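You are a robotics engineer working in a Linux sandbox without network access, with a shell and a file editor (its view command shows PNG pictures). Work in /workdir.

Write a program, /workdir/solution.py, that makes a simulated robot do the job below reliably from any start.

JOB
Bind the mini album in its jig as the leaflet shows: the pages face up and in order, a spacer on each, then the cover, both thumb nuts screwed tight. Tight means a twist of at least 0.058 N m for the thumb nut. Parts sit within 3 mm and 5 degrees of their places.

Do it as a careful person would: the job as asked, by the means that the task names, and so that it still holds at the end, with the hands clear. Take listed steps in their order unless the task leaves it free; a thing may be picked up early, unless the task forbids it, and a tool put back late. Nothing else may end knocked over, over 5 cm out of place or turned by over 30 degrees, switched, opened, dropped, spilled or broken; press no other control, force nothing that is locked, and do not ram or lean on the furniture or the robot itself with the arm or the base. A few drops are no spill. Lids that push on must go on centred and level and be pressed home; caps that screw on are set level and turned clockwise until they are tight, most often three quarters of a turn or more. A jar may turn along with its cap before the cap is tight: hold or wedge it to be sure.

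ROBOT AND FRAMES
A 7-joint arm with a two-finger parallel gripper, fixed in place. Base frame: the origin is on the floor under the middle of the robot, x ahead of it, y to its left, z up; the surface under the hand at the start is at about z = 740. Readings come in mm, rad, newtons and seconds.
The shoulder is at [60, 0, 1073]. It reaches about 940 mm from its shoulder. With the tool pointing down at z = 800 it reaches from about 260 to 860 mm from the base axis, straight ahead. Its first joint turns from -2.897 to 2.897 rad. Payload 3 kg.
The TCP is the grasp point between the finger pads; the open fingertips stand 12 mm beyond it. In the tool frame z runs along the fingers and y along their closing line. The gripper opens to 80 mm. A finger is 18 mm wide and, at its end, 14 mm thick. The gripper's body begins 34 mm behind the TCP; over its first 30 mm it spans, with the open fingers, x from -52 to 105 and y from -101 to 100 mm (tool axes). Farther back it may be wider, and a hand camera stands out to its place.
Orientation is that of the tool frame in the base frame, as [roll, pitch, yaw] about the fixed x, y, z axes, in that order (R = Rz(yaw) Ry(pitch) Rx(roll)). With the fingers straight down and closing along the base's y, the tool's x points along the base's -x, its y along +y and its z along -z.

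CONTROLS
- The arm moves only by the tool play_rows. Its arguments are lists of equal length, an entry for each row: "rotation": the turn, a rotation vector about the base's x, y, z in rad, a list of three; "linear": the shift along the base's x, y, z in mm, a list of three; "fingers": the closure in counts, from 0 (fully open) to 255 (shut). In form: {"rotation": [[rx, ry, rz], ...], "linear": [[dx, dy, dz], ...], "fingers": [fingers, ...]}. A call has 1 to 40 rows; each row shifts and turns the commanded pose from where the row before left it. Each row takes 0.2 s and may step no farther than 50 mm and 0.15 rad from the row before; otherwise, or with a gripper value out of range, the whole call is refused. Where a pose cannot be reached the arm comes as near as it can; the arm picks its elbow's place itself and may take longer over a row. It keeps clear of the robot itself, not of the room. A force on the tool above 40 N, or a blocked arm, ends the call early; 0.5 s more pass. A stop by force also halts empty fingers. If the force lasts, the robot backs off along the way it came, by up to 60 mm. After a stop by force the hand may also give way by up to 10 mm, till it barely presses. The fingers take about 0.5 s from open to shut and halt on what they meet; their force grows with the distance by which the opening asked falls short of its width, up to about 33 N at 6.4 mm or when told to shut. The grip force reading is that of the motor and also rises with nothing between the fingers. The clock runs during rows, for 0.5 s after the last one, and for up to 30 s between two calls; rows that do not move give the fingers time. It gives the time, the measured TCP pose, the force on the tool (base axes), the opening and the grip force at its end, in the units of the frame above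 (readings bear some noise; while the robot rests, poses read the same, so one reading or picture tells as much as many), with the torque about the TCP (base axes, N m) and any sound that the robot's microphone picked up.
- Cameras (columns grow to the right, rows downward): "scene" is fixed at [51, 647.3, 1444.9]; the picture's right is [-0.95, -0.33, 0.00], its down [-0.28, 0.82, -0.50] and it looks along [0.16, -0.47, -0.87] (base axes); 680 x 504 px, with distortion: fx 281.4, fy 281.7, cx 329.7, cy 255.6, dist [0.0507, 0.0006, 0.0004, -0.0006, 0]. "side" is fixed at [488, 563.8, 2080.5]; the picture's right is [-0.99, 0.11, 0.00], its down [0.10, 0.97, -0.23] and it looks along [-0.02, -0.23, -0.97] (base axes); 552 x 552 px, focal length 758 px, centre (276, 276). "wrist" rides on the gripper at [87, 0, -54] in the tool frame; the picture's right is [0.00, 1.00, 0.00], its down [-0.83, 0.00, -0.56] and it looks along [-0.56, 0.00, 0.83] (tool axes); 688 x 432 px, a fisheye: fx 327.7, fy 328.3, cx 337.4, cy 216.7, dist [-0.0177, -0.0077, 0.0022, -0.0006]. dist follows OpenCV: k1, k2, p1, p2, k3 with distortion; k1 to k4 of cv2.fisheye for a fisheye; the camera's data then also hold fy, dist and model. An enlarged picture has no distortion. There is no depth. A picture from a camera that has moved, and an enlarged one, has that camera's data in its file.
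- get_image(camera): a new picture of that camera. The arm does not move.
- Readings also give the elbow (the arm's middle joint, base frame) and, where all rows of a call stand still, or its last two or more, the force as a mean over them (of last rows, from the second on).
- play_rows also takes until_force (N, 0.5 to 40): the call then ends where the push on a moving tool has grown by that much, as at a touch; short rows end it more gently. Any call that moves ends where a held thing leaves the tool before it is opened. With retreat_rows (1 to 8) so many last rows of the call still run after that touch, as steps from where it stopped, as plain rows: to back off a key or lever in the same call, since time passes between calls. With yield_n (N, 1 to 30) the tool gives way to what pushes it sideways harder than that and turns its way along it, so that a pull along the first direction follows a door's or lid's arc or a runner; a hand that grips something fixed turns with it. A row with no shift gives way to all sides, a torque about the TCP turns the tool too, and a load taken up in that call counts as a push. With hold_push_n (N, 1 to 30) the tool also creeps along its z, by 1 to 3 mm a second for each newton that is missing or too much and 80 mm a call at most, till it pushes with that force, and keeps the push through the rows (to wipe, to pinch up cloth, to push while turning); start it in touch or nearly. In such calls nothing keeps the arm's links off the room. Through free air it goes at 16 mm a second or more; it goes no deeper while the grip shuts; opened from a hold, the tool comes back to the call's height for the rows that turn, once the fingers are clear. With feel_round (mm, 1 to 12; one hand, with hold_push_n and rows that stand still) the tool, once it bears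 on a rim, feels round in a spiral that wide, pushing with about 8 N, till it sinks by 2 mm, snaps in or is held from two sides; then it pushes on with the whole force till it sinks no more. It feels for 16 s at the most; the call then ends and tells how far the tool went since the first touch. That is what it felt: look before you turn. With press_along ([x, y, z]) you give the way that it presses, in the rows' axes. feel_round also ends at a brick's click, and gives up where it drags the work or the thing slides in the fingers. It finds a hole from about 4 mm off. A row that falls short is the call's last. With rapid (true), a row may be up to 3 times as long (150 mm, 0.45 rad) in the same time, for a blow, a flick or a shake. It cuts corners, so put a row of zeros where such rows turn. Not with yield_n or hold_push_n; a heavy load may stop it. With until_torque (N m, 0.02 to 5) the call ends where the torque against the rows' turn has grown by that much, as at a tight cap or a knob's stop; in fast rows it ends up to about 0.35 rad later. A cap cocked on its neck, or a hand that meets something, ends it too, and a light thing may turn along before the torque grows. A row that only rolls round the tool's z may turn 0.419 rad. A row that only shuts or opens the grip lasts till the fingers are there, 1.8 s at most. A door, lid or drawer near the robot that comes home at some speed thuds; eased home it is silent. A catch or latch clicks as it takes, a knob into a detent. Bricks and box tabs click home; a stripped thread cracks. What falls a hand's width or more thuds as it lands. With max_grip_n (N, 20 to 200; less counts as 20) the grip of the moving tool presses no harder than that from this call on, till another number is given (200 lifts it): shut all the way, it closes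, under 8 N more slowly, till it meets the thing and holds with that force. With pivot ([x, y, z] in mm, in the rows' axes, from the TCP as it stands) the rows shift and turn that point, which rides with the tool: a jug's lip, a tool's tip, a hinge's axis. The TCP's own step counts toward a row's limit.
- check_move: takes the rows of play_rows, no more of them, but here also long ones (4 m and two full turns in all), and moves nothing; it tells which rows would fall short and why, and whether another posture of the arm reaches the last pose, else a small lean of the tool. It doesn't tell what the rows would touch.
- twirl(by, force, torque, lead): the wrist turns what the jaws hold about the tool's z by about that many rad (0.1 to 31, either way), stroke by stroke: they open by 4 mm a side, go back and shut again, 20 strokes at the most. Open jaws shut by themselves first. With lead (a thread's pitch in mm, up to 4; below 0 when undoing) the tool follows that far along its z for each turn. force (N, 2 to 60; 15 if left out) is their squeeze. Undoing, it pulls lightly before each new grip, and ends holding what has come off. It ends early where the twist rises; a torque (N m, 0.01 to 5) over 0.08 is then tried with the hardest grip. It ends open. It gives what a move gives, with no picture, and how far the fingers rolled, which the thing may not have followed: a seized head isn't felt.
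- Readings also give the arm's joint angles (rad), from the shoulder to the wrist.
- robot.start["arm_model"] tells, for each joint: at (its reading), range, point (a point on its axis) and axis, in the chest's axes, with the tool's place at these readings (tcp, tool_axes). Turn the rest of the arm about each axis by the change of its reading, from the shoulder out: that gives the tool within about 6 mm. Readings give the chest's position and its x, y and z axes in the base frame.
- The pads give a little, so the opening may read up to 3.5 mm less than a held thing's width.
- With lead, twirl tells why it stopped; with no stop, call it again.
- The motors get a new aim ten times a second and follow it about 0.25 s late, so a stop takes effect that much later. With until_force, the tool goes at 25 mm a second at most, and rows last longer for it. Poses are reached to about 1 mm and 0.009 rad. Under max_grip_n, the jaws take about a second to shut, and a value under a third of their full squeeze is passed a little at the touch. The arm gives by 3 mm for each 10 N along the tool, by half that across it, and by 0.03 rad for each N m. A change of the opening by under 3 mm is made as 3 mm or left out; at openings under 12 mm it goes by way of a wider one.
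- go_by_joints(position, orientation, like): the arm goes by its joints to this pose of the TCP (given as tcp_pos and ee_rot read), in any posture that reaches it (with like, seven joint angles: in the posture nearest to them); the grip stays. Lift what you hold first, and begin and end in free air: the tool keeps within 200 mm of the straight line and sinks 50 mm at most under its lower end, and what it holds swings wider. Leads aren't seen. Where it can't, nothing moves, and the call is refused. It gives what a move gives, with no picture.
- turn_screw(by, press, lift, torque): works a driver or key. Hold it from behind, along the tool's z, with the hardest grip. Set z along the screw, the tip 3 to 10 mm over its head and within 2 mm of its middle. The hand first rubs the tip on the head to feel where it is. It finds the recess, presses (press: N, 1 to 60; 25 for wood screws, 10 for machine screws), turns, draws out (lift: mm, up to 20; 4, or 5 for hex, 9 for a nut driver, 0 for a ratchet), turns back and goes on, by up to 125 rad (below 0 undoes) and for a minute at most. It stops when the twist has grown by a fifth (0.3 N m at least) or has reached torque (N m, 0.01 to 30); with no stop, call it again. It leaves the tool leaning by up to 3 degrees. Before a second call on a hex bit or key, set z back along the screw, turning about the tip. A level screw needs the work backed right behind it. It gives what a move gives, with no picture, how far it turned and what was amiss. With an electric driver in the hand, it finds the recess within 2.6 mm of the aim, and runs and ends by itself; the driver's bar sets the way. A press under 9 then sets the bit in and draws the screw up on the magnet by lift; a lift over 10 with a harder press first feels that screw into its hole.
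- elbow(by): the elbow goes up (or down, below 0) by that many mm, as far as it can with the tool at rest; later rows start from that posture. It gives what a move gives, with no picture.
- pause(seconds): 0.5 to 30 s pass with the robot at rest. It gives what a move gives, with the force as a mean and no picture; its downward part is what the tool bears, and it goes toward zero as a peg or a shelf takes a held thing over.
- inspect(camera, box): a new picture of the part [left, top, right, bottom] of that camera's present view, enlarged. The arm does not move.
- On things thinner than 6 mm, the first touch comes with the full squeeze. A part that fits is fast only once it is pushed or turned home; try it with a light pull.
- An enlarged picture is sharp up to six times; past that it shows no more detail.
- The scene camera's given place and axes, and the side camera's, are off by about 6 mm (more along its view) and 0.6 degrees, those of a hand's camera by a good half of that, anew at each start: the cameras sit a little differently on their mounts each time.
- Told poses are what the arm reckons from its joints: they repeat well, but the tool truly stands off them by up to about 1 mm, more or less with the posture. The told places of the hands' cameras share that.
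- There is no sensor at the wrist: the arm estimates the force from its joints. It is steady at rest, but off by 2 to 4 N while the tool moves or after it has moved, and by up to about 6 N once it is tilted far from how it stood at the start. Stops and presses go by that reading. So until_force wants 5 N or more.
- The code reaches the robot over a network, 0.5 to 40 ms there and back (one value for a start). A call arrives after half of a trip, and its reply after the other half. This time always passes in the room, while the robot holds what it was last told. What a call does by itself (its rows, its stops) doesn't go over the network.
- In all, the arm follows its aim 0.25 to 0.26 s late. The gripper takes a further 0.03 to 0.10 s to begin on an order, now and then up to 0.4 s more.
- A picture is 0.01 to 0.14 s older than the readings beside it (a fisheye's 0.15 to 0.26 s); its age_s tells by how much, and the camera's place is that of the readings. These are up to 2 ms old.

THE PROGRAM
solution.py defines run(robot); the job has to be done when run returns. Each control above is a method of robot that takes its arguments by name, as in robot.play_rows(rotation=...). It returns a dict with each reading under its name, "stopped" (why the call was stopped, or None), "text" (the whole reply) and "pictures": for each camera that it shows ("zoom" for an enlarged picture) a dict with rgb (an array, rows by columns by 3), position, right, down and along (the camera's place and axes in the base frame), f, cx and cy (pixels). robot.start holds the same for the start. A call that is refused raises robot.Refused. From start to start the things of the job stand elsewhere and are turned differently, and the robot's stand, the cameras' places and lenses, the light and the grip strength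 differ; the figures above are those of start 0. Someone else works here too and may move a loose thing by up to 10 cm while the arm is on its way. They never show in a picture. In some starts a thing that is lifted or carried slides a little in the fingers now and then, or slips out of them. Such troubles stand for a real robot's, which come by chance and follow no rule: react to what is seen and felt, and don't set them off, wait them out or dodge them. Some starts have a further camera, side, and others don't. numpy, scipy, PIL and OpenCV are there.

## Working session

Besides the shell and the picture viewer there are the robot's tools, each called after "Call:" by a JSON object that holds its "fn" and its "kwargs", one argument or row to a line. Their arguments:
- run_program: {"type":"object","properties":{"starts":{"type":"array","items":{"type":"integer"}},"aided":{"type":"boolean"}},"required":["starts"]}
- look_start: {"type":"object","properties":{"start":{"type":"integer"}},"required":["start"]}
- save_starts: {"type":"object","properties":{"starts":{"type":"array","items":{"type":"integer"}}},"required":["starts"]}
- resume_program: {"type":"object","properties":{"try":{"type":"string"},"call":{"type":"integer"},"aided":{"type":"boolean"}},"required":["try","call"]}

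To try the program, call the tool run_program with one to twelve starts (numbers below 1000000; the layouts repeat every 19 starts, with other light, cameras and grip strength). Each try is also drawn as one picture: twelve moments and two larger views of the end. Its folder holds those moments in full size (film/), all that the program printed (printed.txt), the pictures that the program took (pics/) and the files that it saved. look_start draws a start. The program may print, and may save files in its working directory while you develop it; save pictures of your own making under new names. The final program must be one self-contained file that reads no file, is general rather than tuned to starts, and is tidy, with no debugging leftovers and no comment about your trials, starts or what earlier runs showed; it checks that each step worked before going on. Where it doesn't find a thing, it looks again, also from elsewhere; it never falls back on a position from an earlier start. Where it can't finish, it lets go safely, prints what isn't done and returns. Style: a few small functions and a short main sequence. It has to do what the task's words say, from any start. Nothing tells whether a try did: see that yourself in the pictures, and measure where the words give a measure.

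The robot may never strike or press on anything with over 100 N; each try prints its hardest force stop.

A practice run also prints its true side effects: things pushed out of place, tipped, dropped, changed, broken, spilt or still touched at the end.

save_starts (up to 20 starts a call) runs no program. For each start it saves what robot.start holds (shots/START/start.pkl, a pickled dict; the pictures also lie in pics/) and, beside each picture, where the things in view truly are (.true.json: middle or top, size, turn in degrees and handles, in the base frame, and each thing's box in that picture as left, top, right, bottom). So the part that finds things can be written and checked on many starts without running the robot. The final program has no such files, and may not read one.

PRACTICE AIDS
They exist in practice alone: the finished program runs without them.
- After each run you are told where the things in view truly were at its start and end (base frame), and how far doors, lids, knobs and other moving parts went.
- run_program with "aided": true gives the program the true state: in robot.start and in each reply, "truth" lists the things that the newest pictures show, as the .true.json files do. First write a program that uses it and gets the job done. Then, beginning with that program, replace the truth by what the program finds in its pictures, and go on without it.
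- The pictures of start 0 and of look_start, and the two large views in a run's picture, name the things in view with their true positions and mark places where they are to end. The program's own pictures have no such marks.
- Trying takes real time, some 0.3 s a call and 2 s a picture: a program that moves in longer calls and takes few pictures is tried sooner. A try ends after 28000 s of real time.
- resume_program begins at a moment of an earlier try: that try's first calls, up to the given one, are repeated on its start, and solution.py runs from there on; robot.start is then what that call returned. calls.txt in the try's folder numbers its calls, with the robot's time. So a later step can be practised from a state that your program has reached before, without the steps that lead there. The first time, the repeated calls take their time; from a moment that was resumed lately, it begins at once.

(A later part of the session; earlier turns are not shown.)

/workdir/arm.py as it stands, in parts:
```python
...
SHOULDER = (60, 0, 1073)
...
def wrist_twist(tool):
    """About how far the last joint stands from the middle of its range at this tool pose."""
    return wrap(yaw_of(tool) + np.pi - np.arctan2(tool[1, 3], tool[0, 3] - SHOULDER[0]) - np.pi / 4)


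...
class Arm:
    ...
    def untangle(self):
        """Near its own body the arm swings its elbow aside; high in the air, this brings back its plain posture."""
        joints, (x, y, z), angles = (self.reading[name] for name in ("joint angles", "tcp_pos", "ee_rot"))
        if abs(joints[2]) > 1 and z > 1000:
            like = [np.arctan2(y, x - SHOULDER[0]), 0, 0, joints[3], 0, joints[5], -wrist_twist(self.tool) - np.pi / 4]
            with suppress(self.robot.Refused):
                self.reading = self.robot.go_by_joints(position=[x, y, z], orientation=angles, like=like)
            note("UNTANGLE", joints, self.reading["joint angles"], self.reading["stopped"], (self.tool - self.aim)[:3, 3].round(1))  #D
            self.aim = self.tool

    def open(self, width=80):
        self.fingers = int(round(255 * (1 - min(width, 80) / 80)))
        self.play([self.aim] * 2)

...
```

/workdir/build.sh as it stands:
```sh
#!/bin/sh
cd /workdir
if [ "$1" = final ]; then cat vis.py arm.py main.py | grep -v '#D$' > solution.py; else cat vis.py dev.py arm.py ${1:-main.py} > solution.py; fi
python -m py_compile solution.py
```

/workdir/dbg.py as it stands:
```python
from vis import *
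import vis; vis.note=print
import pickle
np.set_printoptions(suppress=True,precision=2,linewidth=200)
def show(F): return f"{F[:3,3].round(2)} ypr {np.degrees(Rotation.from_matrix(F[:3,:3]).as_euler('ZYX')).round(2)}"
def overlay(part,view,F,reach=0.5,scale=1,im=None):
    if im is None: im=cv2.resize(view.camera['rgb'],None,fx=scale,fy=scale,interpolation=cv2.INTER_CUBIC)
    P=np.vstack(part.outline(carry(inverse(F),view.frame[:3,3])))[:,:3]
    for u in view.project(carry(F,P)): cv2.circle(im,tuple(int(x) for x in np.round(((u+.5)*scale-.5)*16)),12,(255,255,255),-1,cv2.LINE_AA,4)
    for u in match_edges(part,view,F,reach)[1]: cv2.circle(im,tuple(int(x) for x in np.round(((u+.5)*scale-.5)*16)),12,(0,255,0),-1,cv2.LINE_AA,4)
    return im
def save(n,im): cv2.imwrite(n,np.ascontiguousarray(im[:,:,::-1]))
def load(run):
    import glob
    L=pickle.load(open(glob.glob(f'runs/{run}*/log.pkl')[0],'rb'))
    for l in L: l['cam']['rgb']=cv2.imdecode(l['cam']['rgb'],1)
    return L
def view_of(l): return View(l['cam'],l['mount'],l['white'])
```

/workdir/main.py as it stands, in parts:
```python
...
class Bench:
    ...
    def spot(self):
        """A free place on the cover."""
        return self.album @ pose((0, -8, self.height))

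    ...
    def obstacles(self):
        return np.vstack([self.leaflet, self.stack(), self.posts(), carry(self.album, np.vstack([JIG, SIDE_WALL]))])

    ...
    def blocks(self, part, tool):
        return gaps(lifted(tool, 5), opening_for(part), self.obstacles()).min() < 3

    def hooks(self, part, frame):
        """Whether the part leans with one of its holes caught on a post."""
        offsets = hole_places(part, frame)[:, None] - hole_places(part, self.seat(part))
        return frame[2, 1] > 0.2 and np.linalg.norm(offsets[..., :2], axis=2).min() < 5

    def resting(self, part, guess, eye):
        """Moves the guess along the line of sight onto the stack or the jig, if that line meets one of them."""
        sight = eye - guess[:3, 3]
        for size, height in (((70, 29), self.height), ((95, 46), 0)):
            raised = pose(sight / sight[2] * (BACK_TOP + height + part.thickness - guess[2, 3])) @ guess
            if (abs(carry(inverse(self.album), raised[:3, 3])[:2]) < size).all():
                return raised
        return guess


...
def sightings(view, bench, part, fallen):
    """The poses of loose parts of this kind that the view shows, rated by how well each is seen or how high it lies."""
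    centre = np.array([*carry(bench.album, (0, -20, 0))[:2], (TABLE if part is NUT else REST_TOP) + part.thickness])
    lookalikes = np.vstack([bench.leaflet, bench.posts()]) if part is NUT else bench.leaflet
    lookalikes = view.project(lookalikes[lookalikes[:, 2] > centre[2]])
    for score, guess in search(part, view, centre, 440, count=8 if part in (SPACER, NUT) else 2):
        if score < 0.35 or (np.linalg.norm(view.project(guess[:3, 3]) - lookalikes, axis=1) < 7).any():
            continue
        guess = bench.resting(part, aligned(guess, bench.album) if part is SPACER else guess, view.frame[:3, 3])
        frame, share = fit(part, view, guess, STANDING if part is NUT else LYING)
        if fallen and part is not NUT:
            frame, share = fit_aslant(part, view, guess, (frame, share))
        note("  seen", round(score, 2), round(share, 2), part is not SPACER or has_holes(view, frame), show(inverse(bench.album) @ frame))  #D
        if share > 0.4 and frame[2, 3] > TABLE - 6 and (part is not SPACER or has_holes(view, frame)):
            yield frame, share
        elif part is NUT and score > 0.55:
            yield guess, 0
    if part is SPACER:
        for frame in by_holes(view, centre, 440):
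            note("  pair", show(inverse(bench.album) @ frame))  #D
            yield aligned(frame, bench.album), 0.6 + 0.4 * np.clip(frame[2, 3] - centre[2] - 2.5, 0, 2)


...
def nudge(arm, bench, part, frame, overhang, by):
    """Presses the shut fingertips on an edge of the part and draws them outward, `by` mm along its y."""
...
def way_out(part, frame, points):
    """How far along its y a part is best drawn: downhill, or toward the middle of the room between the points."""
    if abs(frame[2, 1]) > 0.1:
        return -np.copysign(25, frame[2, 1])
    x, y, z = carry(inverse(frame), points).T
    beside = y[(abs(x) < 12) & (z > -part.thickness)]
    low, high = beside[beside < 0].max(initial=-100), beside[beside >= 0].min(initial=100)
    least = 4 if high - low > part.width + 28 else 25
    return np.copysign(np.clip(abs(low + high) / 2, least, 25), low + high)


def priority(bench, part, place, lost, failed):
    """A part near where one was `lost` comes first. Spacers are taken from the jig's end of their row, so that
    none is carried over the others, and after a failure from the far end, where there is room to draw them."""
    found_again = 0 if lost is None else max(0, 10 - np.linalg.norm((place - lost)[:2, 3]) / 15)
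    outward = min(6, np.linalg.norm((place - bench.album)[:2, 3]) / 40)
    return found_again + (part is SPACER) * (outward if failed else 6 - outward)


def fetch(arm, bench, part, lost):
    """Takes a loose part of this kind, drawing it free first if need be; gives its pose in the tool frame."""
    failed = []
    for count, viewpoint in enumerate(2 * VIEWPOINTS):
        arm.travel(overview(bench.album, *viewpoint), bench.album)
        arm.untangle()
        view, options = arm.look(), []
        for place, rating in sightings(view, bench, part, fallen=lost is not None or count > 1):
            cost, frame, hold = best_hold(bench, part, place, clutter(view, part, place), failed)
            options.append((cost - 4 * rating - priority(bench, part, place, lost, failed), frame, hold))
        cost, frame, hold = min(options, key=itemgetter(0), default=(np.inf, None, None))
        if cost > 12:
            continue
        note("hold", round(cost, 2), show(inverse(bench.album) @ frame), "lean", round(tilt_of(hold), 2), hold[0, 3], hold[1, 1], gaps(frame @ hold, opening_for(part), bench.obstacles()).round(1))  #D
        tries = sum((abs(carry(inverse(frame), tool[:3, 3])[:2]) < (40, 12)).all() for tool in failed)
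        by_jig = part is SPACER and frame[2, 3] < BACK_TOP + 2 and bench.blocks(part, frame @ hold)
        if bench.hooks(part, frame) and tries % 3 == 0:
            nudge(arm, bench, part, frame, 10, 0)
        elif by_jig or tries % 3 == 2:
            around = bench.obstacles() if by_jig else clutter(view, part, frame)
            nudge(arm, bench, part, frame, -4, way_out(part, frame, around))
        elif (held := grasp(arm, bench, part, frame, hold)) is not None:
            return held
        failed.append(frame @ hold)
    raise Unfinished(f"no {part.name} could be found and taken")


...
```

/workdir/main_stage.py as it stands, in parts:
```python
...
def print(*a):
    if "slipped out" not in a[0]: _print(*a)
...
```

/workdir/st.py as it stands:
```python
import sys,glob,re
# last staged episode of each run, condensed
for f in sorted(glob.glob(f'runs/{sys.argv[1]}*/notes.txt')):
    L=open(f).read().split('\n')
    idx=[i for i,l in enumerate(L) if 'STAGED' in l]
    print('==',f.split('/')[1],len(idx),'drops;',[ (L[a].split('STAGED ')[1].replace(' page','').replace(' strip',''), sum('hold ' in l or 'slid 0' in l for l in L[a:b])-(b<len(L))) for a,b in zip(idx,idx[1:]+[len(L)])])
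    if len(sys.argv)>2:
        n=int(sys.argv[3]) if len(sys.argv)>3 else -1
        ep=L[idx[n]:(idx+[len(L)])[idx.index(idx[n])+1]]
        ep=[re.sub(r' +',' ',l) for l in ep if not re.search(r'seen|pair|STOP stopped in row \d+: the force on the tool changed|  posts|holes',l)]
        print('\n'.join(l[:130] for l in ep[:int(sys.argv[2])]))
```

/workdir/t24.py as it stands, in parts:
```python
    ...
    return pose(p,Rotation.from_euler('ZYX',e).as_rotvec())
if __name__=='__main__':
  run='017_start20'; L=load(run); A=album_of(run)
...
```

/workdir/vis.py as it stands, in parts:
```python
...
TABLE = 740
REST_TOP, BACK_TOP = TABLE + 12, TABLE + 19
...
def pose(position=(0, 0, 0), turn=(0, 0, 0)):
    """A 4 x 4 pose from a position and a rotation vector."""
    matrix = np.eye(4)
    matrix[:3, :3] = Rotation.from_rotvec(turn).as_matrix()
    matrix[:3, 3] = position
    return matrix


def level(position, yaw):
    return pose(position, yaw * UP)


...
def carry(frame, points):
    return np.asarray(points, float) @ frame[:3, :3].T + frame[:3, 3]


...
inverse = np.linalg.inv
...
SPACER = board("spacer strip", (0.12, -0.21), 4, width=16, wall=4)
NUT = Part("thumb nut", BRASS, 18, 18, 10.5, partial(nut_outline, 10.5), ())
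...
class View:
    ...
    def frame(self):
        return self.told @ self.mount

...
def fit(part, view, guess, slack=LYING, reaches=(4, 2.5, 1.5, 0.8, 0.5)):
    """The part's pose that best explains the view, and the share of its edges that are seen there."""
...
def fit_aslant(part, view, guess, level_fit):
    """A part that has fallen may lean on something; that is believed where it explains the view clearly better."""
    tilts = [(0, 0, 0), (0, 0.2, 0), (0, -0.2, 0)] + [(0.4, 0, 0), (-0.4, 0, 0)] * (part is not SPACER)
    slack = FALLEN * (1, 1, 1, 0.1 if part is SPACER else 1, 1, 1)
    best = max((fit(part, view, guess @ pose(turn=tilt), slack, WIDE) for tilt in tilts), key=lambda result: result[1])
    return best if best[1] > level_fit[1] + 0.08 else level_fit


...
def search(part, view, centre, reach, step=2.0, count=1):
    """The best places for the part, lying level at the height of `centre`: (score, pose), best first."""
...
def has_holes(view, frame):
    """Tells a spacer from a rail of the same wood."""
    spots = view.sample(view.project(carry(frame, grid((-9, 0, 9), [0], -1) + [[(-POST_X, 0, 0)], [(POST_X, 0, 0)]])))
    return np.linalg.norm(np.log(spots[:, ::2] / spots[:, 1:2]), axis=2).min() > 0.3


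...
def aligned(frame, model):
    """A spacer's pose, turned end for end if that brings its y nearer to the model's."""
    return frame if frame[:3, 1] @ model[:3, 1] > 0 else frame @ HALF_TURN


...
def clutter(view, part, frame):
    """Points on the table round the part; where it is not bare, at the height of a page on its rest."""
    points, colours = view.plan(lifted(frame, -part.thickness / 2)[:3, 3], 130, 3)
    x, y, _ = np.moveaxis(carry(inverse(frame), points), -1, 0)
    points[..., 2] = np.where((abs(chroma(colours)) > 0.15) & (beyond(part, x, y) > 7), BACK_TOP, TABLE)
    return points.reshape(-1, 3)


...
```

```bash
cd /workdir && cp main.py main_v057.py && cp vis.py vis_v057.py && cp arm.py arm_v057.py && rm res244.py && cat > t60.py <<'E'
from dbg import *
import re,glob,sys
def album_of(run):
    t=open(glob.glob(f'runs/{run}*/notes.txt')[0]).read()
    m=re.search(r'album \[([^\]]*)\] ypr \[([^\]]*)\] [\d.]+\n',t[t.index('mount'):])
    p=np.array(m[1].split(),float);a=np.array(m[2].split(),float)
    return pose(p,Rotation.from_euler('ZYX',a,degrees=True).as_rotvec())
if __name__=='__main__':
  for run,k,h in [('057_start241',24,2),('057_start241',25,2),('057_start241',26,2),('057_start235',43,8),('057_start235',44,8),('057_start244',78,14),('057_start237',96,20)]:
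    L=load(run); A=album_of(run); v=view_of(L[k]); eye=v.frame[:3,3]
    print(run,k)
    for s,g in search(SPACER,v,np.r_[A[:2,3],756],70,count=2):
        if s<.5: continue
        g=aligned(g,A); sight=eye-g[:3,3]; sight/=sight[2]
        for r in (0,12,24,36):
            f,q=fit(SPACER,v,pose(r*sight)@g)
            print('  ',round(s,2),r,round(q,2),has_holes(v,f),show(inverse(A)@f))
E
python t60.py; awk '$1>=14 && $1<=16' runs/057_start238/joints.txt | cut -c1-100 | tail -12
```

```text
057_start241 24
   0.88 0 0.73 False [-3.73 35.27 -2.59] ypr [ 5.63 -0.07  0.01]
   0.88 12 0.5 False [-5.73 31.66  7.67] ypr [ 5.7  -0.06  0.01]
   0.88 24 0.48 False [-5.56 28.28 18.18] ypr [ 5.67 -0.06  0.01]
   0.88 36 0.37 False [-5.36 24.69 30.4 ] ypr [ 5.19 -0.06  0.01]
057_start241 25
   0.79 0 0.62 False [-9.32 40.35 -2.5 ] ypr [ 7.09 -0.06  0.01]
   0.79 12 0.85 False [-7.45 35.78  7.52] ypr [ 6.95 -0.07  0.01]
   0.79 24 0.68 False [-0.26 31.09 19.44] ypr [ 6.65 -0.06  0.  ]
   0.79 36 0.66 False [ 5.81 26.69 30.27] ypr [ 6.34 -0.06  0.  ]
057_start241 26
   0.83 0 0.45 False [ 1.23 35.8  -2.16] ypr [ 5.06 -0.06  0.01]
   0.83 12 0.46 False [-2.9  31.38  8.23] ypr [ 4.96 -0.06  0.01]
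   0.83 24 0.47 False [-7.01 26.83 19.4 ] ypr [ 4.73 -0.06  0.01]
   0.83 36 0.36 False [-11.1   22.12  31.19] ypr [ 4.4  -0.06  0.01]
057_start235 43
   0.79 0 0.69 False [-5.02 14.16 -5.06] ypr [-1.95 -0.04  0.02]
   0.79 12 0.7 False [-2.68 10.69  6.82] ypr [-2.11 -0.04  0.02]
   0.79 24 0.88 False [-0.94  7.73 16.75] ypr [-2.03 -0.04  0.02]
   0.79 36 0.52 False [ 1.34  3.87 29.12] ypr [-2.11 -0.04  0.02]
057_start235 44
   0.81 0 0.67 False [-12.08  15.43  -4.25] ypr [-2.24 -0.04  0.02]
   0.81 12 0.78 True [-2.99  8.98 11.14] ypr [-2.38 -0.03  0.02]
   0.81 24 0.68 True [-1.38  6.81 16.68] ypr [-2.43 -0.05  0.02]
   0.81 36 0.61 False [ 6.53  1.32 30.38] ypr [-2.33 -0.04  0.02]
   0.57 0 0.23 False [  1.33 -56.77  -5.39] ypr [-0.2  -0.04  0.02]
   0.57 12 0.23 False [  5.21 -59.51   8.51] ypr [-0.1  -0.04  0.02]
   0.57 24 0.22 False [  9.08 -61.92  20.74] ypr [-0.13 -0.04  0.02]
   0.57 36 0.45 False [  9.73 -62.35  32.6 ] ypr [ 2.22 -0.04  0.02]
057_start244 78
   0.82 0 0.45 False [-2.83 12.63 -2.08] ypr [-0.33 -0.03  0.09]
   0.82 12 0.7 False [-5.08  9.75  8.12] ypr [-0.32 -0.03  0.09]
   0.82 24 0.95 True [-1.95  5.89 21.54] ypr [-0.09 -0.03  0.09]
   0.82 36 0.95 True [-2.15  4.83 25.  ] ypr [-0.01 -0.03  0.09]
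057_start237 96
   0.65 0 0.65 True [-10.06 -45.38  -5.76] ypr [-0.61  0.07  0.02]
   0.65 12 0.9 True [ -5.19 -47.47   3.31] ypr [-0.53  0.07  0.02]
   0.65 24 0.54 False [ -2.83 -51.17  18.31] ypr [-0.67  0.07  0.02]
   0.65 36 0.49 False [  8.73 -53.66  27.96] ypr [-0.7   0.07  0.02]
  14.00   89.40  485.60 -155.60  834.20   -0.58    0.35   -0.03    2.71   -0.77   -0.48   -1.40  212
  15.00   90.70  485.60 -155.50  834.20   -0.58    0.35   -0.03    2.71   -0.77   -0.48   -1.40  212
  15.00   95.00  511.60 -146.40  792.20   -0.59    0.53    0.09    2.65   -0.44   -0.57   -1.66  255
  15.00   95.90  511.60 -146.50  792.10   -0.59    0.53    0.09    2.65   -0.44   -0.57   -1.66  255
  15.00   98.00  484.40 -146.60  833.60   -0.68    0.35    0.12    2.76   -0.56   -0.52   -1.59  210
  15.00   99.10  484.40 -146.60  833.60   -0.68    0.35    0.12    2.76   -0.56   -0.52   -1.59  210
  15.00   99.80  484.60 -146.10  834.80   -0.68    0.35    0.12    2.76   -0.56   -0.52   -1.58  209
  15.00  104.20  486.10 -100.20  928.70   -0.12    0.21    0.09    2.20    2.64   -0.56   -3.64  207
  16.00  108.00  485.80 -103.50  920.30    0.18    0.27   -0.27    2.15    2.80   -0.57   -3.66  221
  16.00  108.70  484.10 -104.60  922.30    0.18    0.26   -0.27    2.16    2.80   -0.57   -3.64  219
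```

```bash
cd /workdir && cat > t61.py <<'E'
import glob,re
n=0
for f in sorted(glob.glob('runs/*/notes.txt')):
    t=open(f).read()
    if 'STAGED' in t or 'DROP' in t: continue
    n+=1
    L=t.split('\n')
    for i,l in enumerate(L):
        if 'STOP' in l and 'left the' in l:
            nxt=[x for x in L[i+1:i+40] if 'PLACED' in x or ' hold ' in x][:2]
            if nxt and 'spacer' in nxt[0]:
                print(f.split('/')[1], re.sub(' +',' ',nxt[-1])[5:75], 'DONE' in t)
print(n)
E
python t61.py
```

```text
008_start0 PLACED star page [ 0.29 0.54 -0.03] ypr [-0.44 -0.15 0.08] 0.87 posts  False
021_start54 PLACED spacer strip [-0.21 -0.15 0.16] ypr [ 0.09 -0.22 -0. ] [0.96, 0 True
021_start55 PLACED spacer strip [-0. -0. 0.] ypr [ 0. 0. -0.] [0.0, 0.0, 0.0] 446. False
027_start122 PLACED spacer strip [-0.21 0.07 0.09] ypr [ 0.07 -0.14 -0. ] [0.96, 0. True
035_start134 hold -8.25 [0.41 8.71 6.56] ypr [ 0.46 -0.04 0.07] lean 0.0 0.0 1.0 [- True
035_start139 hold -12.41 [ 25.13 -171.91 -2.34] ypr [-9.86 0.05 0.06] lean 0.0 0.0  True
043_start19 hold 1.79 [ 0.56 21.55 9.85] ypr [-0.28 -0.05 0.05] lean 0.0 0.0 1.0 [ False
043_start19 PLACED spacer strip [-0.41 0.35 -7.52] ypr [0.02 0.01 0. ] [0.96, 0.01 False
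044_start3 hold -12.77 [ 5.25 -80.08 -2.98] ypr [-16.74 0.02 0.03] lean 0.0 0.0 1 True
154
```

```bash
cd /workdir && sed -i "s/if nxt and 'spacer' in nxt\[0\]:/if nxt and ('page' in nxt[0] or 'cover' in nxt[0]):/" t61.py && python t61.py
```

```text
021_start52 PLACED leaf page [ 3.83 -1.97 0.12] ypr [-0.03 -0.1 0.05] [0.36, 0.33, False
024_start84 hold -11.45 [ 3.21 -13.69 14.26] ypr [-0.89 -0. 0.03] lean 0.0 0.0 1.0 True
024_start84 hold -8.19 [-158.61 22.58 -13. ] ypr [ 4.49 -0.12 0.06] lean 0.0 14.0  True
026_start110 PLACED heart page [0.02 0.38 0.69] ypr [-0.02 0.13 -0.05] [0.96, 0.96, True
027_start114 hold -12.07 [-21.08 -4. 33.21] ypr [ 0.18 1.17 22.65] lean 0.0 0.0 1.0 True
027_start117 hold 2.25 [16.46 57.22 -8.28] ypr [89.76 0.02 0.01] lean 0.25 0.0 0.99 True
027_start118 PLACED heart page [-0.01 -0.89 0.31] ypr [ 0.02 0.05 -0.31] [0.35, 0.2 True
035_start134 hold -10.55 [-139.36 -125.67 -7.57] ypr [-3.29 -0.08 0.07] lean 0.0 0. True
035_start139 hold -9.61 [-57.78 -22.4 7.21] ypr [1.96 0.03 0.1 ] lean 0.0 -14.0 1.0 True
035_start139 hold -8.9 [ 70. -56. 3.36] ypr [-3.06 0.05 0.08] lean 0.0 14.0 -1.0 [- True
036_start145 hold -13.16 [-237.86 31.92 -2.74] ypr [-2.13 0.08 0.06] lean 0.0 0.0 - True
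036_start150 hold -2.38 [ 3.86 -218.4 -2.58] ypr [3.55 0. 0.04] lean 0.0 0.0 1.0 [1 True
036_start167 hold -12.8 [-226.27 -19.69 -3.93] ypr [-7.5 0.03 0.03] lean 0.0 -14.0  True
045_start34 hold -9.76 [-129.82 -98.99 -6.54] ypr [0.22 0.03 0.03] lean 0.0 -14.0  False
046_start216 hold -6.18 [ 27.42 -26.05 7.23] ypr [-3.91 0.05 0.08] lean 0.0 0.0 1.0 True
046_start216 hold -12.29 [205.38 -10.13 -4.84] ypr [2.7 0.03 0.04] lean 0.0 0.0 1.0 True
046_start217 PLACED star page [ 1.5 0.77 10.06] ypr [ 0.01 -0.43 -3.65] [0.09, 0.13 True
046_start217 hold -8.5 [188.44 -94.75 -10.31] ypr [-5.35 8.43 1.32] lean 0.0 0.0 1. True
046_start218 hold -6.19 [ -0.42 -104.52 -3.17] ypr [-10.45 -0.05 0.08] lean 0.0 0.0 True
046_start219 hold -13.2 [ 215.19 -158.77 -3.77] ypr [-0.52 -0.02 0.05] lean 0.0 0.0 False
154
```

```bash
cd /workdir && cat > t62.py <<'E'
import glob,re,numpy as np
tot=0
for f in sorted(glob.glob('runs/0[3-5]*/notes.txt')):
    for l in open(f):
        m=re.search(r'\[(\d+)\] +seen ([\d.]+) ([\d.]+) False \[([^\]]*)\] ypr \[([^\]]*)\]',l)
        if m:
            tot+=1
            p=np.array(m[4].split(),float)
            if float(m[3])>0.55 and abs(p[0])<95 and abs(p[1])<46: print(f.split('/')[1],m[1],m[2],m[3],p.round(),np.array(m[5].split(),float).round())
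print(tot)
E
python t62.py | tail -40
```

```text
057_start235 43 0.78 0.94 [-1.  8. 13.] [-2. -0.  0.]
057_start241 24 0.89 0.98 [10. 36. -2.] [ -6. -31.   4.]
057_start241 26 0.88 0.84 [32. 36.  4.] [8. 7. 0.]
3297
```

```bash
cd /workdir && python - <<'E'
def sub(f,a,b):
    t=open(f).read(); assert t.count(a)==1,(f,a); open(f,'w').write(t.replace(a,b))
sub('vis.py',"    return best if best[1] > level_fit[1] + 0.08 else level_fit\n",
 "    return best if best[1] > level_fit[1] + 0.08 and best[0][2, 3] > guess[2, 3] - 15 else level_fit\n")
sub('main.py','''    def resting(self, part, guess, eye):''','''    def cants(self, part, frame):
        """Whether this is a spacer that lies canted on the edge of the top page's ornament."""
        x, y, _ = carry(inverse(frame), self.spot()[:3, 3])
        return part is SPACER and abs(x) < 70 and 10 < abs(y) < 23

    def resting(self, part, guess, eye):''')
sub('main.py','''        """A free place on the cover."""''','''        """The middle of a page's ornament, and a free place on the cover."""''')
sub('main.py','''        if share > 0.4 and frame[2, 3] > TABLE - 6 and (part is not SPACER or has_holes(view, frame)):
''','''        rail = part is SPACER and guess[2, 3] < BACK_TOP and not has_holes(view, frame)
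        if share > 0.4 and frame[2, 3] > TABLE - 6 and not rail:
''')
sub('main.py','''    beside = y[(abs(x) < 12) & (z > -part.thickness)]''','''    beside = y[(abs(x) < 12) & (z > -1.5)]''')
sub('main.py','''        by_jig = part is SPACER and frame[2, 3] < BACK_TOP + 2 and bench.blocks(part, frame @ hold)
        if bench.hooks(part, frame) and tries % 3 == 0:
            nudge(arm, bench, part, frame, 10, 0)
        elif by_jig or tries % 3 == 2:
            around = bench.obstacles() if by_jig else clutter(view, part, frame)
            nudge(arm, bench, part, frame, -4, way_out(part, frame, around))
        elif (held''','''        stroke = remedy(bench, part, frame, hold)
        if stroke and tries % 3 < 2:
            nudge(arm, bench, part, frame, *stroke)
        elif not stroke and tries % 3 == 2:
            nudge(arm, bench, part, frame, way_out(part, frame, clutter(view, part, frame)))
        elif (held''')
sub('main.py','''def priority(bench''','''def remedy(bench, part, frame, hold):
    """The nudge for a part that cannot be taken as it lies, else None."""
    if bench.hooks(part, frame):
        return TIP_LEVEL
    if bench.cants(part, frame):
        return (carry(inverse(frame), bench.spot()[:3, 3])[1],)
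    if part is not NUT and bench.blocks(part, frame @ hold):
        return (way_out(part, frame, bench.obstacles()),)
    return None


def priority(bench''')
E
grep -n "nudge(" main.py
```

```text
207:def nudge(arm, bench, part, frame, overhang, by):
270:            nudge(arm, bench, part, frame, *stroke)
272:            nudge(arm, bench, part, frame, way_out(part, frame, clutter(view, part, frame)))
368:                nudge(arm, bench, part, hanging, 10, 0)
```

```bash
cd /workdir && python - <<'E'
def sub(f,a,b):
    t=open(f).read(); assert t.count(a)==1,(f,a); open(f,'w').write(t.replace(a,b))
sub('main.py','''def nudge(arm, bench, part, frame, overhang, by):
    """Presses the shut fingertips on an edge of the part and draws them outward, `by` mm along its y."""
    side = np.copysign(1, by)
''','''def nudge(arm, bench, part, frame, by=0):
    """Presses the shut fingertips on an edge of the part and draws them outward, `by` mm along its y.
    Without a draw, they press on the very rim of the spine, which tips a hooked part level."""
    side, overhang = (np.sign(by), -4) if by else (1, 10)
''')
sub('main.py','''    """The nudge for a part that cannot be taken as it lies, else None."""
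    if bench.hooks(part, frame):
        return TIP_LEVEL
    if bench.cants(part, frame):
        return (carry(inverse(frame), bench.spot()[:3, 3])[1],)
    if part is not NUT and bench.blocks(part, frame @ hold):
        return (way_out(part, frame, bench.obstacles()),)
''','''    """The nudge for a part that cannot be taken as it lies, else None."""
    x, y, _ = carry(inverse(frame), bench.spot()[:3, 3])
    canted_on_ornament = part is SPACER and abs(x) < 70 and 10 < abs(y) < 23
    if canted_on_ornament:
        return y
    if bench.hooks(part, frame):
        return 0
    if part is not NUT and bench.blocks(part, frame @ hold):
        return way_out(part, frame, bench.obstacles())
''')
sub('main.py','''    def cants(self, part, frame):
        """Whether this is a spacer that lies canted on the edge of the top page's ornament."""
        x, y, _ = carry(inverse(frame), self.spot()[:3, 3])
        return part is SPACER and abs(x) < 70 and 10 < abs(y) < 23

''','')
sub('main.py','''        stroke = remedy(bench, part, frame, hold)
        if stroke and tries % 3 < 2:
            nudge(arm, bench, part, frame, *stroke)
        elif not stroke and tries % 3 == 2:
''','''        by = remedy(bench, part, frame, hold)
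        if by is not None and tries % 3 < 2:
            nudge(arm, bench, part, frame, by)
        elif by is None and tries % 3 == 2:
''')
sub('main.py','nudge(arm, bench, part, hanging, 10, 0)','nudge(arm, bench, part, hanging)')
sub('arm.py','''        """Near its own body the arm swings its elbow aside; high in the air, this brings back its plain posture."""''',
'''        """High in the air, brings back the plain posture if the elbow has swung aside or the wrist has flipped."""''')
sub('arm.py','''        if abs(joints[2]) > 1 and z > 1000:
            like = [np.arctan2(y, x - SHOULDER[0]), 0, 0, joints[3], 0, joints[5], -wrist_twist(self.tool) - np.pi / 4]
''','''        if abs(joints[2]) > 1 and z > 1000 or abs(joints[4]) > 2 and z > 900:
            heading = np.arctan2(y, x - SHOULDER[0])
            like = [heading, 0, 0, joints[3], 0, abs(joints[5]), -wrist_twist(self.tool) - np.pi / 4]
''')
E
awk '{a=$10<0?-$10:$10; if(a>m)m=a} END{print m}' runs/04[4-6]*/joints.txt runs/05[0-4]*/joints.txt
(cat main.py stage2.py; echo "SEED = 0") > main_stage.py; ./build.sh main_stage.py
```

```text
2.38
```

Call:
{"fn": "run_program", "kwargs": {
  "starts": [235,237,238,244,245],
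  "aided": true
}}

```text
start 235: the program ran to its end; ended at 864 s after 422 calls; force stops 0; side effects: none; picture: runs/058_start235/film.png
truly, at the start (base frame, mm): heart page middle [223.0, 452.0, 755.0], turned -40.0 degrees; spacer strip middle [306.0, 208.0, 754.0], turned -28.0 degrees; star page middle [464.0, 85.0, 755.0], turned -48.0 degrees; spacer strip middle [322.0, 238.0, 754.0], turned -28.0 degrees; leaf page middle [164.0, 385.0, 755.0], turned -43.0 degrees; spacer strip middle [338.0, 268.0, 754.0], turned -28.0 degrees; butterfly page middle [592.0, 211.0, 755.0], turned -42.0 degrees; spacer strip middle [354.0, 298.0, 754.0], turned -28.0 degrees; flower page middle [283.0, 519.0, 755.0], turned -44.0 degrees; spacer strip middle [370.0, 328.0, 754.0], turned -28.0 degrees; album cover middle [528.0, 148.0, 753.0], turned -44.0 degrees; thumb nut middle [500.0, 436.0, 746.0], turned 55.0 degrees; thumb nut middle [642.0, 118.0, 746.0], turned 124.0 degrees; page rest middle [528.0, 148.0, 746.0], turned -45.0 degrees; spacer rest middle [338.0, 268.0, 746.0], turned -28.0 degrees; album back middle [453.0, 364.0, 778.0], turned -45.0 degrees
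truly, at the end (base frame, mm): heart page middle [452.0, 364.0, 762.0], turned -45.0 degrees; spacer strip middle [467.0, 379.0, 780.0], turned -45.0 degrees; star page middle [452.0, 364.0, 768.0], turned -45.0 degrees; spacer strip middle [467.0, 379.0, 774.0], turned -45.0 degrees; leaf page middle [452.0, 364.0, 773.0], turned -45.0 degrees; spacer strip middle [467.0, 379.0, 769.0], turned -45.0 degrees; butterfly page middle [452.0, 364.0, 779.0], turned -45.0 degrees; spacer strip middle [403.0, 334.0, 748.0], turned -41.0 degrees; flower page middle [452.0, 364.0, 785.0], turned -45.0 degrees; spacer strip middle [467.0, 379.0, 763.0], turned -45.0 degrees; album cover middle [528.0, 148.0, 753.0], turned -44.0 degrees; thumb nut middle [500.0, 436.0, 746.0], turned 55.0 degrees; thumb nut middle [642.0, 118.0, 746.0], turned 124.0 degrees; album back middle [453.0, 364.0, 778.0], turned -45.0 degrees; page rest middle [528.0, 148.0, 746.0], turned -45.0 degrees; spacer rest middle [338.0, 268.0, 746.0], turned -28.0 degrees
Stopped: no spacer strip could be found and taken

start 237: the program ran to its end; ended at 1518 s after 751 calls; force stops 0; side effects: none; picture: runs/058_start237/film.png
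truly, at the start (base frame, mm): heart page middle [355.0, -269.0, 755.0], turned -121.0 degrees; spacer strip middle [127.0, -330.0, 754.0], turned -146.0 degrees; star page middle [-30.0, -481.0, 755.0], turned -141.0 degrees; spacer strip middle [146.0, -358.0, 754.0], turned -146.0 degrees; leaf page middle [279.0, -220.0, 755.0], turned -124.0 degrees; spacer strip middle [166.0, -386.0, 754.0], turned -146.0 degrees; butterfly page middle [92.0, -614.0, 755.0], turned -135.0 degrees; spacer strip middle [185.0, -414.0, 754.0], turned -146.0 degrees; flower page middle [430.0, -317.0, 755.0], turned -125.0 degrees; spacer strip middle [204.0, -443.0, 754.0], turned -146.0 degrees; album cover middle [31.0, -548.0, 753.0], turned -137.0 degrees; thumb nut middle [277.0, -560.0, 746.0], turned -158.0 degrees; thumb nut middle [229.0, -668.0, 746.0], turned 22.0 degrees; page rest middle [31.0, -548.0, 746.0], turned -138.0 degrees; spacer rest middle [166.0, -386.0, 746.0], turned -146.0 degrees
truly, at the end (base frame, mm): heart page middle [258.0, -489.0, 762.0], turned -135.0 degrees; spacer strip middle [272.0, -503.0, 780.0], turned -135.0 degrees; star page middle [257.0, -489.0, 768.0], turned -135.0 degrees; spacer strip middle [272.0, -503.0, 786.0], turned -135.0 degrees; leaf page middle [257.0, -488.0, 773.0], turned -135.0 degrees; spacer strip middle [272.0, -503.0, 769.0], turned -135.0 degrees; butterfly page middle [257.0, -489.0, 779.0], turned -135.0 degrees; spacer strip middle [272.0, -503.0, 763.0], turned -135.0 degrees; flower page middle [257.0, -489.0, 785.0], turned -135.0 degrees; spacer strip middle [272.0, -503.0, 774.0], turned -135.0 degrees; album cover middle [252.0, -485.0, 794.0], turned -135.0 degrees; thumb nut middle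 [277.0, -560.0, 746.0], turned -158.0 degrees; thumb nut middle [229.0, -668.0, 746.0], turned 22.0 degrees; album back middle [257.0, -489.0, 778.0], turned -135.0 degrees; spacer rest middle [116.0, -339.0, 746.0], turned -144.0 degrees; leaflet middle [509.0, -590.0, 873.0], turned -131.0 degrees
Stopped: the album cover is not down on the posts

start 238: the program ran to its end; ended at 1334 s after 595 calls; force stops 0; side effects: none; picture: runs/058_start238/film.png
truly, at the start (base frame, mm): heart page middle [444.0, 59.0, 755.0], turned -93.0 degrees; spacer strip middle [298.0, -128.0, 754.0], turned -93.0 degrees; star page middle [369.0, -379.0, 755.0], turned -90.0 degrees; spacer strip middle [332.0, -130.0, 754.0], turned -93.0 degrees; leaf page middle [354.0, 67.0, 755.0], turned -96.0 degrees; spacer strip middle [366.0, -132.0, 754.0], turned -93.0 degrees; butterfly page middle [548.0, -371.0, 755.0], turned -84.0 degrees; spacer strip middle [400.0, -134.0, 754.0], turned -93.0 degrees; flower page middle [533.0, 51.0, 755.0], turned -97.0 degrees; spacer strip middle [434.0, -136.0, 754.0], turned -93.0 degrees; album cover middle [458.0, -375.0, 753.0], turned -86.0 degrees; thumb nut middle [680.0, 111.0, 746.0], turned -61.0 degrees; thumb nut middle [620.0, -68.0, 746.0], turned 85.0 degrees; album back middle [528.0, -163.0, 778.0], turned -90.0 degrees; spacer rest middle [366.0, -132.0, 746.0], turned -93.0 degrees; page rest middle [458.0, -375.0, 746.0], turned -87.0 degrees
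truly, at the end (base frame, mm): heart page middle [528.0, -163.0, 762.0], turned -90.0 degrees; spacer strip middle [255.0, -129.0, 754.0], turned -94.0 degrees; star page middle [528.0, -163.0, 768.0], turned -90.0 degrees; spacer strip middle [476.0, -154.0, 748.0], turned -90.0 degrees; leaf page middle [528.0, -163.0, 774.0], turned -90.0 degrees; spacer strip middle [549.0, -163.0, 769.0], turned -90.0 degrees; butterfly page middle [528.0, -163.0, 779.0], turned -90.0 degrees; spacer strip middle [549.0, -163.0, 775.0], turned -90.0 degrees; flower page middle [533.0, 51.0, 755.0], turned -97.0 degrees; spacer strip middle [548.0, -163.0, 763.0], turned -90.0 degrees; album cover middle [458.0, -375.0, 753.0], turned -86.0 degrees; thumb nut middle [680.0, 111.0, 746.0], turned -61.0 degrees; thumb nut middle [620.0, -68.0, 746.0], turned 85.0 degrees; spacer rest middle [322.0, -133.0, 746.0], turned -94.0 degrees; album back middle [528.0, -163.0, 778.0], turned -90.0 degrees; page rest middle [444.0, 59.0, 746.0], turned -95.0 degrees
Stopped: no spacer strip could be found and taken

start 244: the program ran to its end; ended at 532 s after 240 calls; force stops 0; side effects: none; picture: runs/058_start244/film.png
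truly, at the start (base frame, mm): heart page middle [445.0, 432.0, 755.0], turned -27.0 degrees; spacer strip middle [471.0, 156.0, 754.0], turned -34.0 degrees; star page middle [620.0, 52.0, 755.0], turned -53.0 degrees; spacer strip middle [490.0, 185.0, 754.0], turned -34.0 degrees; leaf page middle [401.0, 354.0, 755.0], turned -30.0 degrees; spacer strip middle [509.0, 213.0, 754.0], turned -34.0 degrees; butterfly page middle [758.0, 167.0, 755.0], turned -47.0 degrees; spacer strip middle [528.0, 241.0, 754.0], turned -34.0 degrees; flower page middle [488.0, 511.0, 755.0], turned -31.0 degrees; spacer strip middle [546.0, 270.0, 754.0], turned -34.0 degrees; album cover middle [689.0, 110.0, 753.0], turned -49.0 degrees; thumb nut middle [636.0, 457.0, 746.0], turned 44.0 degrees; thumb nut middle [734.0, 384.0, 746.0], turned 55.0 degrees; page rest middle [445.0, 432.0, 746.0], turned -29.0 degrees
truly, at the end (base frame, mm): heart page middle [630.0, 329.0, 762.0], turned -45.0 degrees; spacer strip middle [465.0, 152.0, 754.0], turned -34.0 degrees; star page middle [621.0, 251.0, 755.0], turned -45.0 degrees; spacer strip middle [484.0, 180.0, 754.0], turned -34.0 degrees; leaf page middle [401.0, 354.0, 755.0], turned -30.0 degrees; spacer strip middle [503.0, 208.0, 754.0], turned -35.0 degrees; butterfly page middle [758.0, 167.0, 755.0], turned -47.0 degrees; spacer strip middle [645.0, 344.0, 763.0], turned -45.0 degrees; flower page middle [488.0, 511.0, 755.0], turned -31.0 degrees; spacer strip middle [572.0, 290.0, 742.0], turned -37.0 degrees; album cover middle [689.0, 110.0, 753.0], turned -49.0 degrees; thumb nut middle [636.0, 457.0, 746.0], turned 44.0 degrees; thumb nut middle [734.0, 384.0, 746.0], turned 55.0 degrees; spacer rest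 middle [503.0, 208.0, 746.0], turned -35.0 degrees; album back middle [630.0, 329.0, 778.0], turned -45.0 degrees; page rest middle [689.0, 110.0, 746.0], turned -50.0 degrees
Stopped: no star page could be found and taken

start 245: the program ran to its end; ended at 1234 s after 587 calls; force stops 0; side effects: none; picture: runs/058_start245/film.png
truly, at the start (base frame, mm): heart page middle [378.0, 542.0, 755.0], turned -52.0 degrees; spacer strip middle [408.0, 242.0, 754.0], turned -42.0 degrees; star page middle [595.0, 122.0, 755.0], turned -47.0 degrees; spacer strip middle [431.0, 267.0, 754.0], turned -42.0 degrees; leaf page middle [305.0, 489.0, 755.0], turned -55.0 degrees; spacer strip middle [454.0, 293.0, 754.0], turned -42.0 degrees; butterfly page middle [720.0, 252.0, 755.0], turned -41.0 degrees; spacer strip middle [476.0, 318.0, 754.0], turned -42.0 degrees; flower page middle [451.0, 595.0, 755.0], turned -56.0 degrees; spacer strip middle [499.0, 343.0, 754.0], turned -42.0 degrees; album cover middle [658.0, 187.0, 753.0], turned -43.0 degrees; thumb nut middle [528.0, 519.0, 746.0], turned -30.0 degrees; thumb nut middle [458.0, 446.0, 746.0], turned -109.0 degrees; spacer rest middle [454.0, 293.0, 746.0], turned -42.0 degrees; page rest middle [658.0, 187.0, 746.0], turned -44.0 degrees; album back middle [559.0, 400.0, 778.0], turned -45.0 degrees
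truly, at the end (base frame, mm): heart page middle [560.0, 400.0, 762.0], turned -45.0 degrees; spacer strip middle [575.0, 415.0, 790.0], turned -45.0 degrees; star page middle [560.0, 399.0, 768.0], turned -45.0 degrees; spacer strip middle [575.0, 415.0, 780.0], turned -45.0 degrees; leaf page middle [560.0, 400.0, 773.0], turned -45.0 degrees; spacer strip middle [575.0, 415.0, 774.0], turned -45.0 degrees; butterfly page middle [560.0, 400.0, 779.0], turned -45.0 degrees; spacer strip middle [574.0, 414.0, 769.0], turned -45.0 degrees; flower page middle [560.0, 400.0, 786.0], turned -45.0 degrees; spacer strip middle [574.0, 414.0, 763.0], turned -45.0 degrees; album cover middle [545.0, 347.0, 762.0], turned -45.0 degrees; thumb nut middle [528.0, 519.0, 746.0], turned -30.0 degrees; thumb nut middle [458.0, 446.0, 746.0], turned -109.0 degrees; album back middle [560.0, 400.0, 778.0], turned -45.0 degrees; page rest middle [658.0, 187.0, 746.0], turned -44.0 degrees; spacer rest middle [453.0, 290.0, 746.0], turned -42.0 degrees
Stopped: no album cover could be found and taken
```

```bash
cd /workdir && python st.py 058; for s in 235 238 244 245; do python st.py 058_start$s 200 | tail -n +2 | grep -vE 'PLACED|spine|UNTANGLE' | sed -E 's/ypr //; s/lean 0.0 //' | cut -c1-88 | head -16; echo; done;  python st.py 058_start237 200 | tail -n +2 | grep -vE 'level|spine|FAR' | cut -c1-100 | head -14
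```

```text
== 058_start235 9 drops; [('heart 0 0', 1), ('spacer 2 88', 1), ('star 6 27', 1), ('spacer 8 4', 2), ('leaf 12 20', 1), ('spacer 14 2', 0), ('butterfly 18 7', 3), ('spacer 20 102', 4), ('flower 24 10', 1)]
== 058_start237 11 drops; [('heart 0 43', 1), ('spacer 2 4', 2), ('star 6 -3', 5), ('spacer 8 5', 2), ('leaf 12 83', 5), ('spacer 14 2', 1), ('butterfly 18 17', 1), ('spacer 20 65', 1), ('flower 24 2', 7), ('spacer 26 3', 3), ('album cover 30 3', 5)]
== 058_start238 7 drops; [('heart 0 19', 2), ('spacer 2 -3', 2), ('star 6 -1', 8), ('leaf 12 6', 2), ('spacer 14 106', 10), ('butterfly 18 0', 6), ('spacer 20 59', 9)]
== 058_start244 2 drops; [('heart 0 20', 2), ('spacer 2 91', 14)]
== 058_start245 11 drops; [('heart 0 4', 2), ('spacer 2 6', 2), ('star 6 24', 1), ('spacer 8 92', 2), ('leaf 12 -1', 1), ('spacer 14 19', 2), ('butterfly 18 104', 1), ('spacer 20 2', 0), ('flower 24 2', 1), ('spacer 26 13', 2), ('album cover 30 24', 9)]
[86] STAGED flower page 24 10
[88] hold -11.45 [ -9.5 -11.3 26.74] [0.14 0.03 0.05] 0.0 1.0 [ -0.7 27.2 38.2 41.3 110.
[89] close flower page 0.99 [438.27 364.17 783.91] [-44.76 -0.1 -0.13]
[89] at grip [0.3 0.4 1.9] [-0.8, -2.0, 5.7]
[90] level 44 err [[0.01, 1.17, 0.88], [0.01, 1.15, 0.15]] q 0.88 off [[0.01, 1.17], [0.
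[91] level 37.5 err [[0.22, 0.05, -0.24], [0.22, 0.01, -0.49]] q 0.87 off [[0.22, 0.05],
[92] level 34 err [[0.15, -0.04, -0.14], [0.15, -0.12, 0.23]] q 0.85 off [[0.15, -0.04],
[93] level 28.5 err [[0.39, 0.12, -0.03], [0.39, 0.09, 0.34]] q 0.84 off [[0.39, 0.12], 


[114] STAGED spacer strip 20 59
[116] hold -14.59 [ -7.59 -38.48 3.52] [-0.13 -0.01 0.01] 0.0 1.0 [-5.9 9.5 36. 27.4 87.
[116] touch [ 0.2 -0.1 4. ] [-1.3, 0.0, -1.5]
[116] slid -25.0 [0.0, 0.2, -0.1]
[117] hold -13.65 [ -1.93 -45.63 29.97] [ -2.46 -10.89 0.35] 0.0 1.0 [ 1. 22.4 41.9 35.1
[118] close spacer strip 0.03 [ 489.03 -161.19 787.56] [-88.57 -10.56 -0.35]
[119] hold -10.38 [ -7.64 -38.32 2.07] [ 0.05 -0.01 0.01] 0.0 -1.0 [-5.8 9.3 34.6 27.3 8
[120] close spacer strip 0.71 [ 488.21 -154.92 761.27] [-90.04 0.53 0.09]
[120] at grip [ 0.6 -0.4 24.2] [-2.0, 0.0, 0.7]
[120] GRASP FAILED 20.0
[121] hold -10.06 [ -7.56 -38.26 3.43] [ 0.04 -0.01 0.01] 14.0 -1.0 [-5.7 10.6 35.9 27.2
[121] touch [ 0.1 -0.2 1. ] [0.1, -0.6, -0.8]
[121] slid -25.0 [0.5, -0.3, -1.7]
[122] hold -6.22 [ -35.02 -272.8 -2.36] [-4.07 -0.01 0.01] 0.0 1.0 [198. 120. 206. 197. 
[122] STOP , approached as far as the arm can: row 15 (row 15: joint 4 at its end (1 is 
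[123] hold -7.96 [ -33.3 -271.81 -1.82] [-3.37 -0.01 0.01] 0.0 -1.0 [197.8 119.8 205.8 1

[21] STAGED spacer strip 2 91
[23] hold -10.9 [ -11.03 -135.29 -4.03] [11.49 -0.04 0.09] 0.0 1.0 [54.3 35.7 54.4 55.6 
[24] close spacer strip 0.83 [526.86 241.44 756.12] [-33.48 0.37 0.48]
[24] at grip [ 0.5 -0.1 -0. ] [0.5, -0.3, 0.6]
[25] level 44 err [[0.15, -0.07, -0.89], [0.15, 0.2, -0.19]] q 0.84 off [[0.15, -0.07], 
[26] level 37.5 err [[0.41, 0.52, 0.49], [0.41, 0.86, 0.32]] q 0.86 off [[0.41, 0.52], [
[27] level 34 err [[0.05, -0.26, -0.03], [0.05, 0.1, -0.23]] q 0.87 off [[0.05, -0.26], 
[28] level 28.5 err [[0.15, 0.36, 0.01], [0.15, 0.07, -0.03]] q 0.89 off [[0.15, 0.36], 
[30] hold -3.21 [ 188.52 -203.8 -5.32] [-8.03 0.03 0.09] 0.0 1.0 [105.6 93.6 94.1 104.2 
[31] close star page 0.96 [619.35 51.97 753.34] [-53.01 -0.16 -0.34]
[31] at grip [0.5 0.2 0.5] [-0.5, -1.9, 0.8]
[31] STOP stopped in row 8: the held thing left the tool; the commanded pose is now the 
[33] hold -6.15 [ 48.75 -56.59 -2.1 ] [-3.72 2.25 25.27] 0.0 1.0 [ 3.6 33.1 58.8 51.1 11
[34] close star page 0.96 [624.65 255.21 755.82] [-48.8 1.58 24.64]
[34] at grip [-2.7 -1.8 7.6] [-0.2, 0.5, -0.1]
[34] GRASP FAILED 67.0

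[117] STAGED album cover 30 24
[119] hold -8.66 [ 23.34 -11.03 30.89] [ 1.32 -0.03 0.07] 0.0 1.0 [ -2.6 31.4 42.4 45.4 
[119] touch [ 0.5 -0.6 -1.2] [-1.5, -1.0, 0.8]
[119] slid -25.0 [-0.6, 0.5, -0.5]
[120] hold -0.01 [ 26.7 -49.36 2.86] [-0.2 -0.46 41.55] -14.0 1.0 [ -5.7 38.1 49.2 51.9 
[120] touch [ 0.8 0.8 17.2] [0.1, 0.5, 1.3]
[120] slid -25.0 [-0.5, 0.4, -0.9]
[121] hold 0.68 [ 27.27 -49.93 2.19] [-0.11 -0.12 41.93] 21.0 -1.0 [ -4.9 38.7 49.6 52.7
[121] touch [ 0.5 0. 16.6] [-0.7, 0.2, 1.6]
[121] slid -25.0 [-0.9, 0.4, -1.4]
[122] hold -0.52 [ 26.39 -49.7 2.44] [-0.06 -0.53 41.68] 0.0 1.0 [ -4.6 38.3 49.3 51.9 1
[123] close album cover 0.97 [542.38 344.5 760.66] [-45.23 0.17 42.81]
[123] at grip [-17.1 -15.2 25.8] [1.3, -0.8, 4.5]
[123] GRASP FAILED 67.7
[124] hold 6.53 [ 28.12 -49.18 0.07] [-0.13 -0.83 44.55] -28.0 1.0 [ -6.2 37.3 48.5 51.2
[124] touch [ 1.3 -0.8 21.2] [0.2, -0.5, 1.4]

[171] STAGED album cover 30 3
[172] PLACED album cover [ 1.11 -2.18 4.89] ypr [-0.33 -0.06 13.96] [0.96, 0.96, 0.96] 1373.1
[172] touch [ 0.2 -0.3 -0.1] [-0.9, -0.6, 0.2]
[172] slid 0 [-0.7, -1.5, 3.7]
[173] PLACED album cover [ 1.4 -2.14 5. ] ypr [-0.31 -0.09 13.95] [0.96, 0.96, 0.96] 1401.3
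[173] touch [ 0.1 -0.7 -0.2] [-1.3, -1.3, 0.5]
[173] slid 0 [-1.1, -0.8, 4.8]
[174] PLACED album cover [ 1.52 -2.94 4.85] ypr [-0.33 -0.12 14.2 ] [0.97, 0.97, 0.97] 1429.8
[174] touch [ 0.6 0.1 -0.3] [-1.6, -1.4, 0.3]
[174] slid 0 [-1.4, -1.0, 4.8]
[175] PLACED album cover [ 1.35 -4.37 4.52] ypr [-0.33 -0. 14.48] [0.95, 0.95, 0.95] 1458.3
[175] touch [ 0.6 -0.2 0. ] [-0.9, -0.5, 0.9]
[175] slid 0 [-0.9, 0.5, 5.3]
[176] PLACED album cover [ 1.06 -5.17 4.21] ypr [-0.34 -0.03 14.36] [0.95, 0.95, 0.26] 1486.5
```

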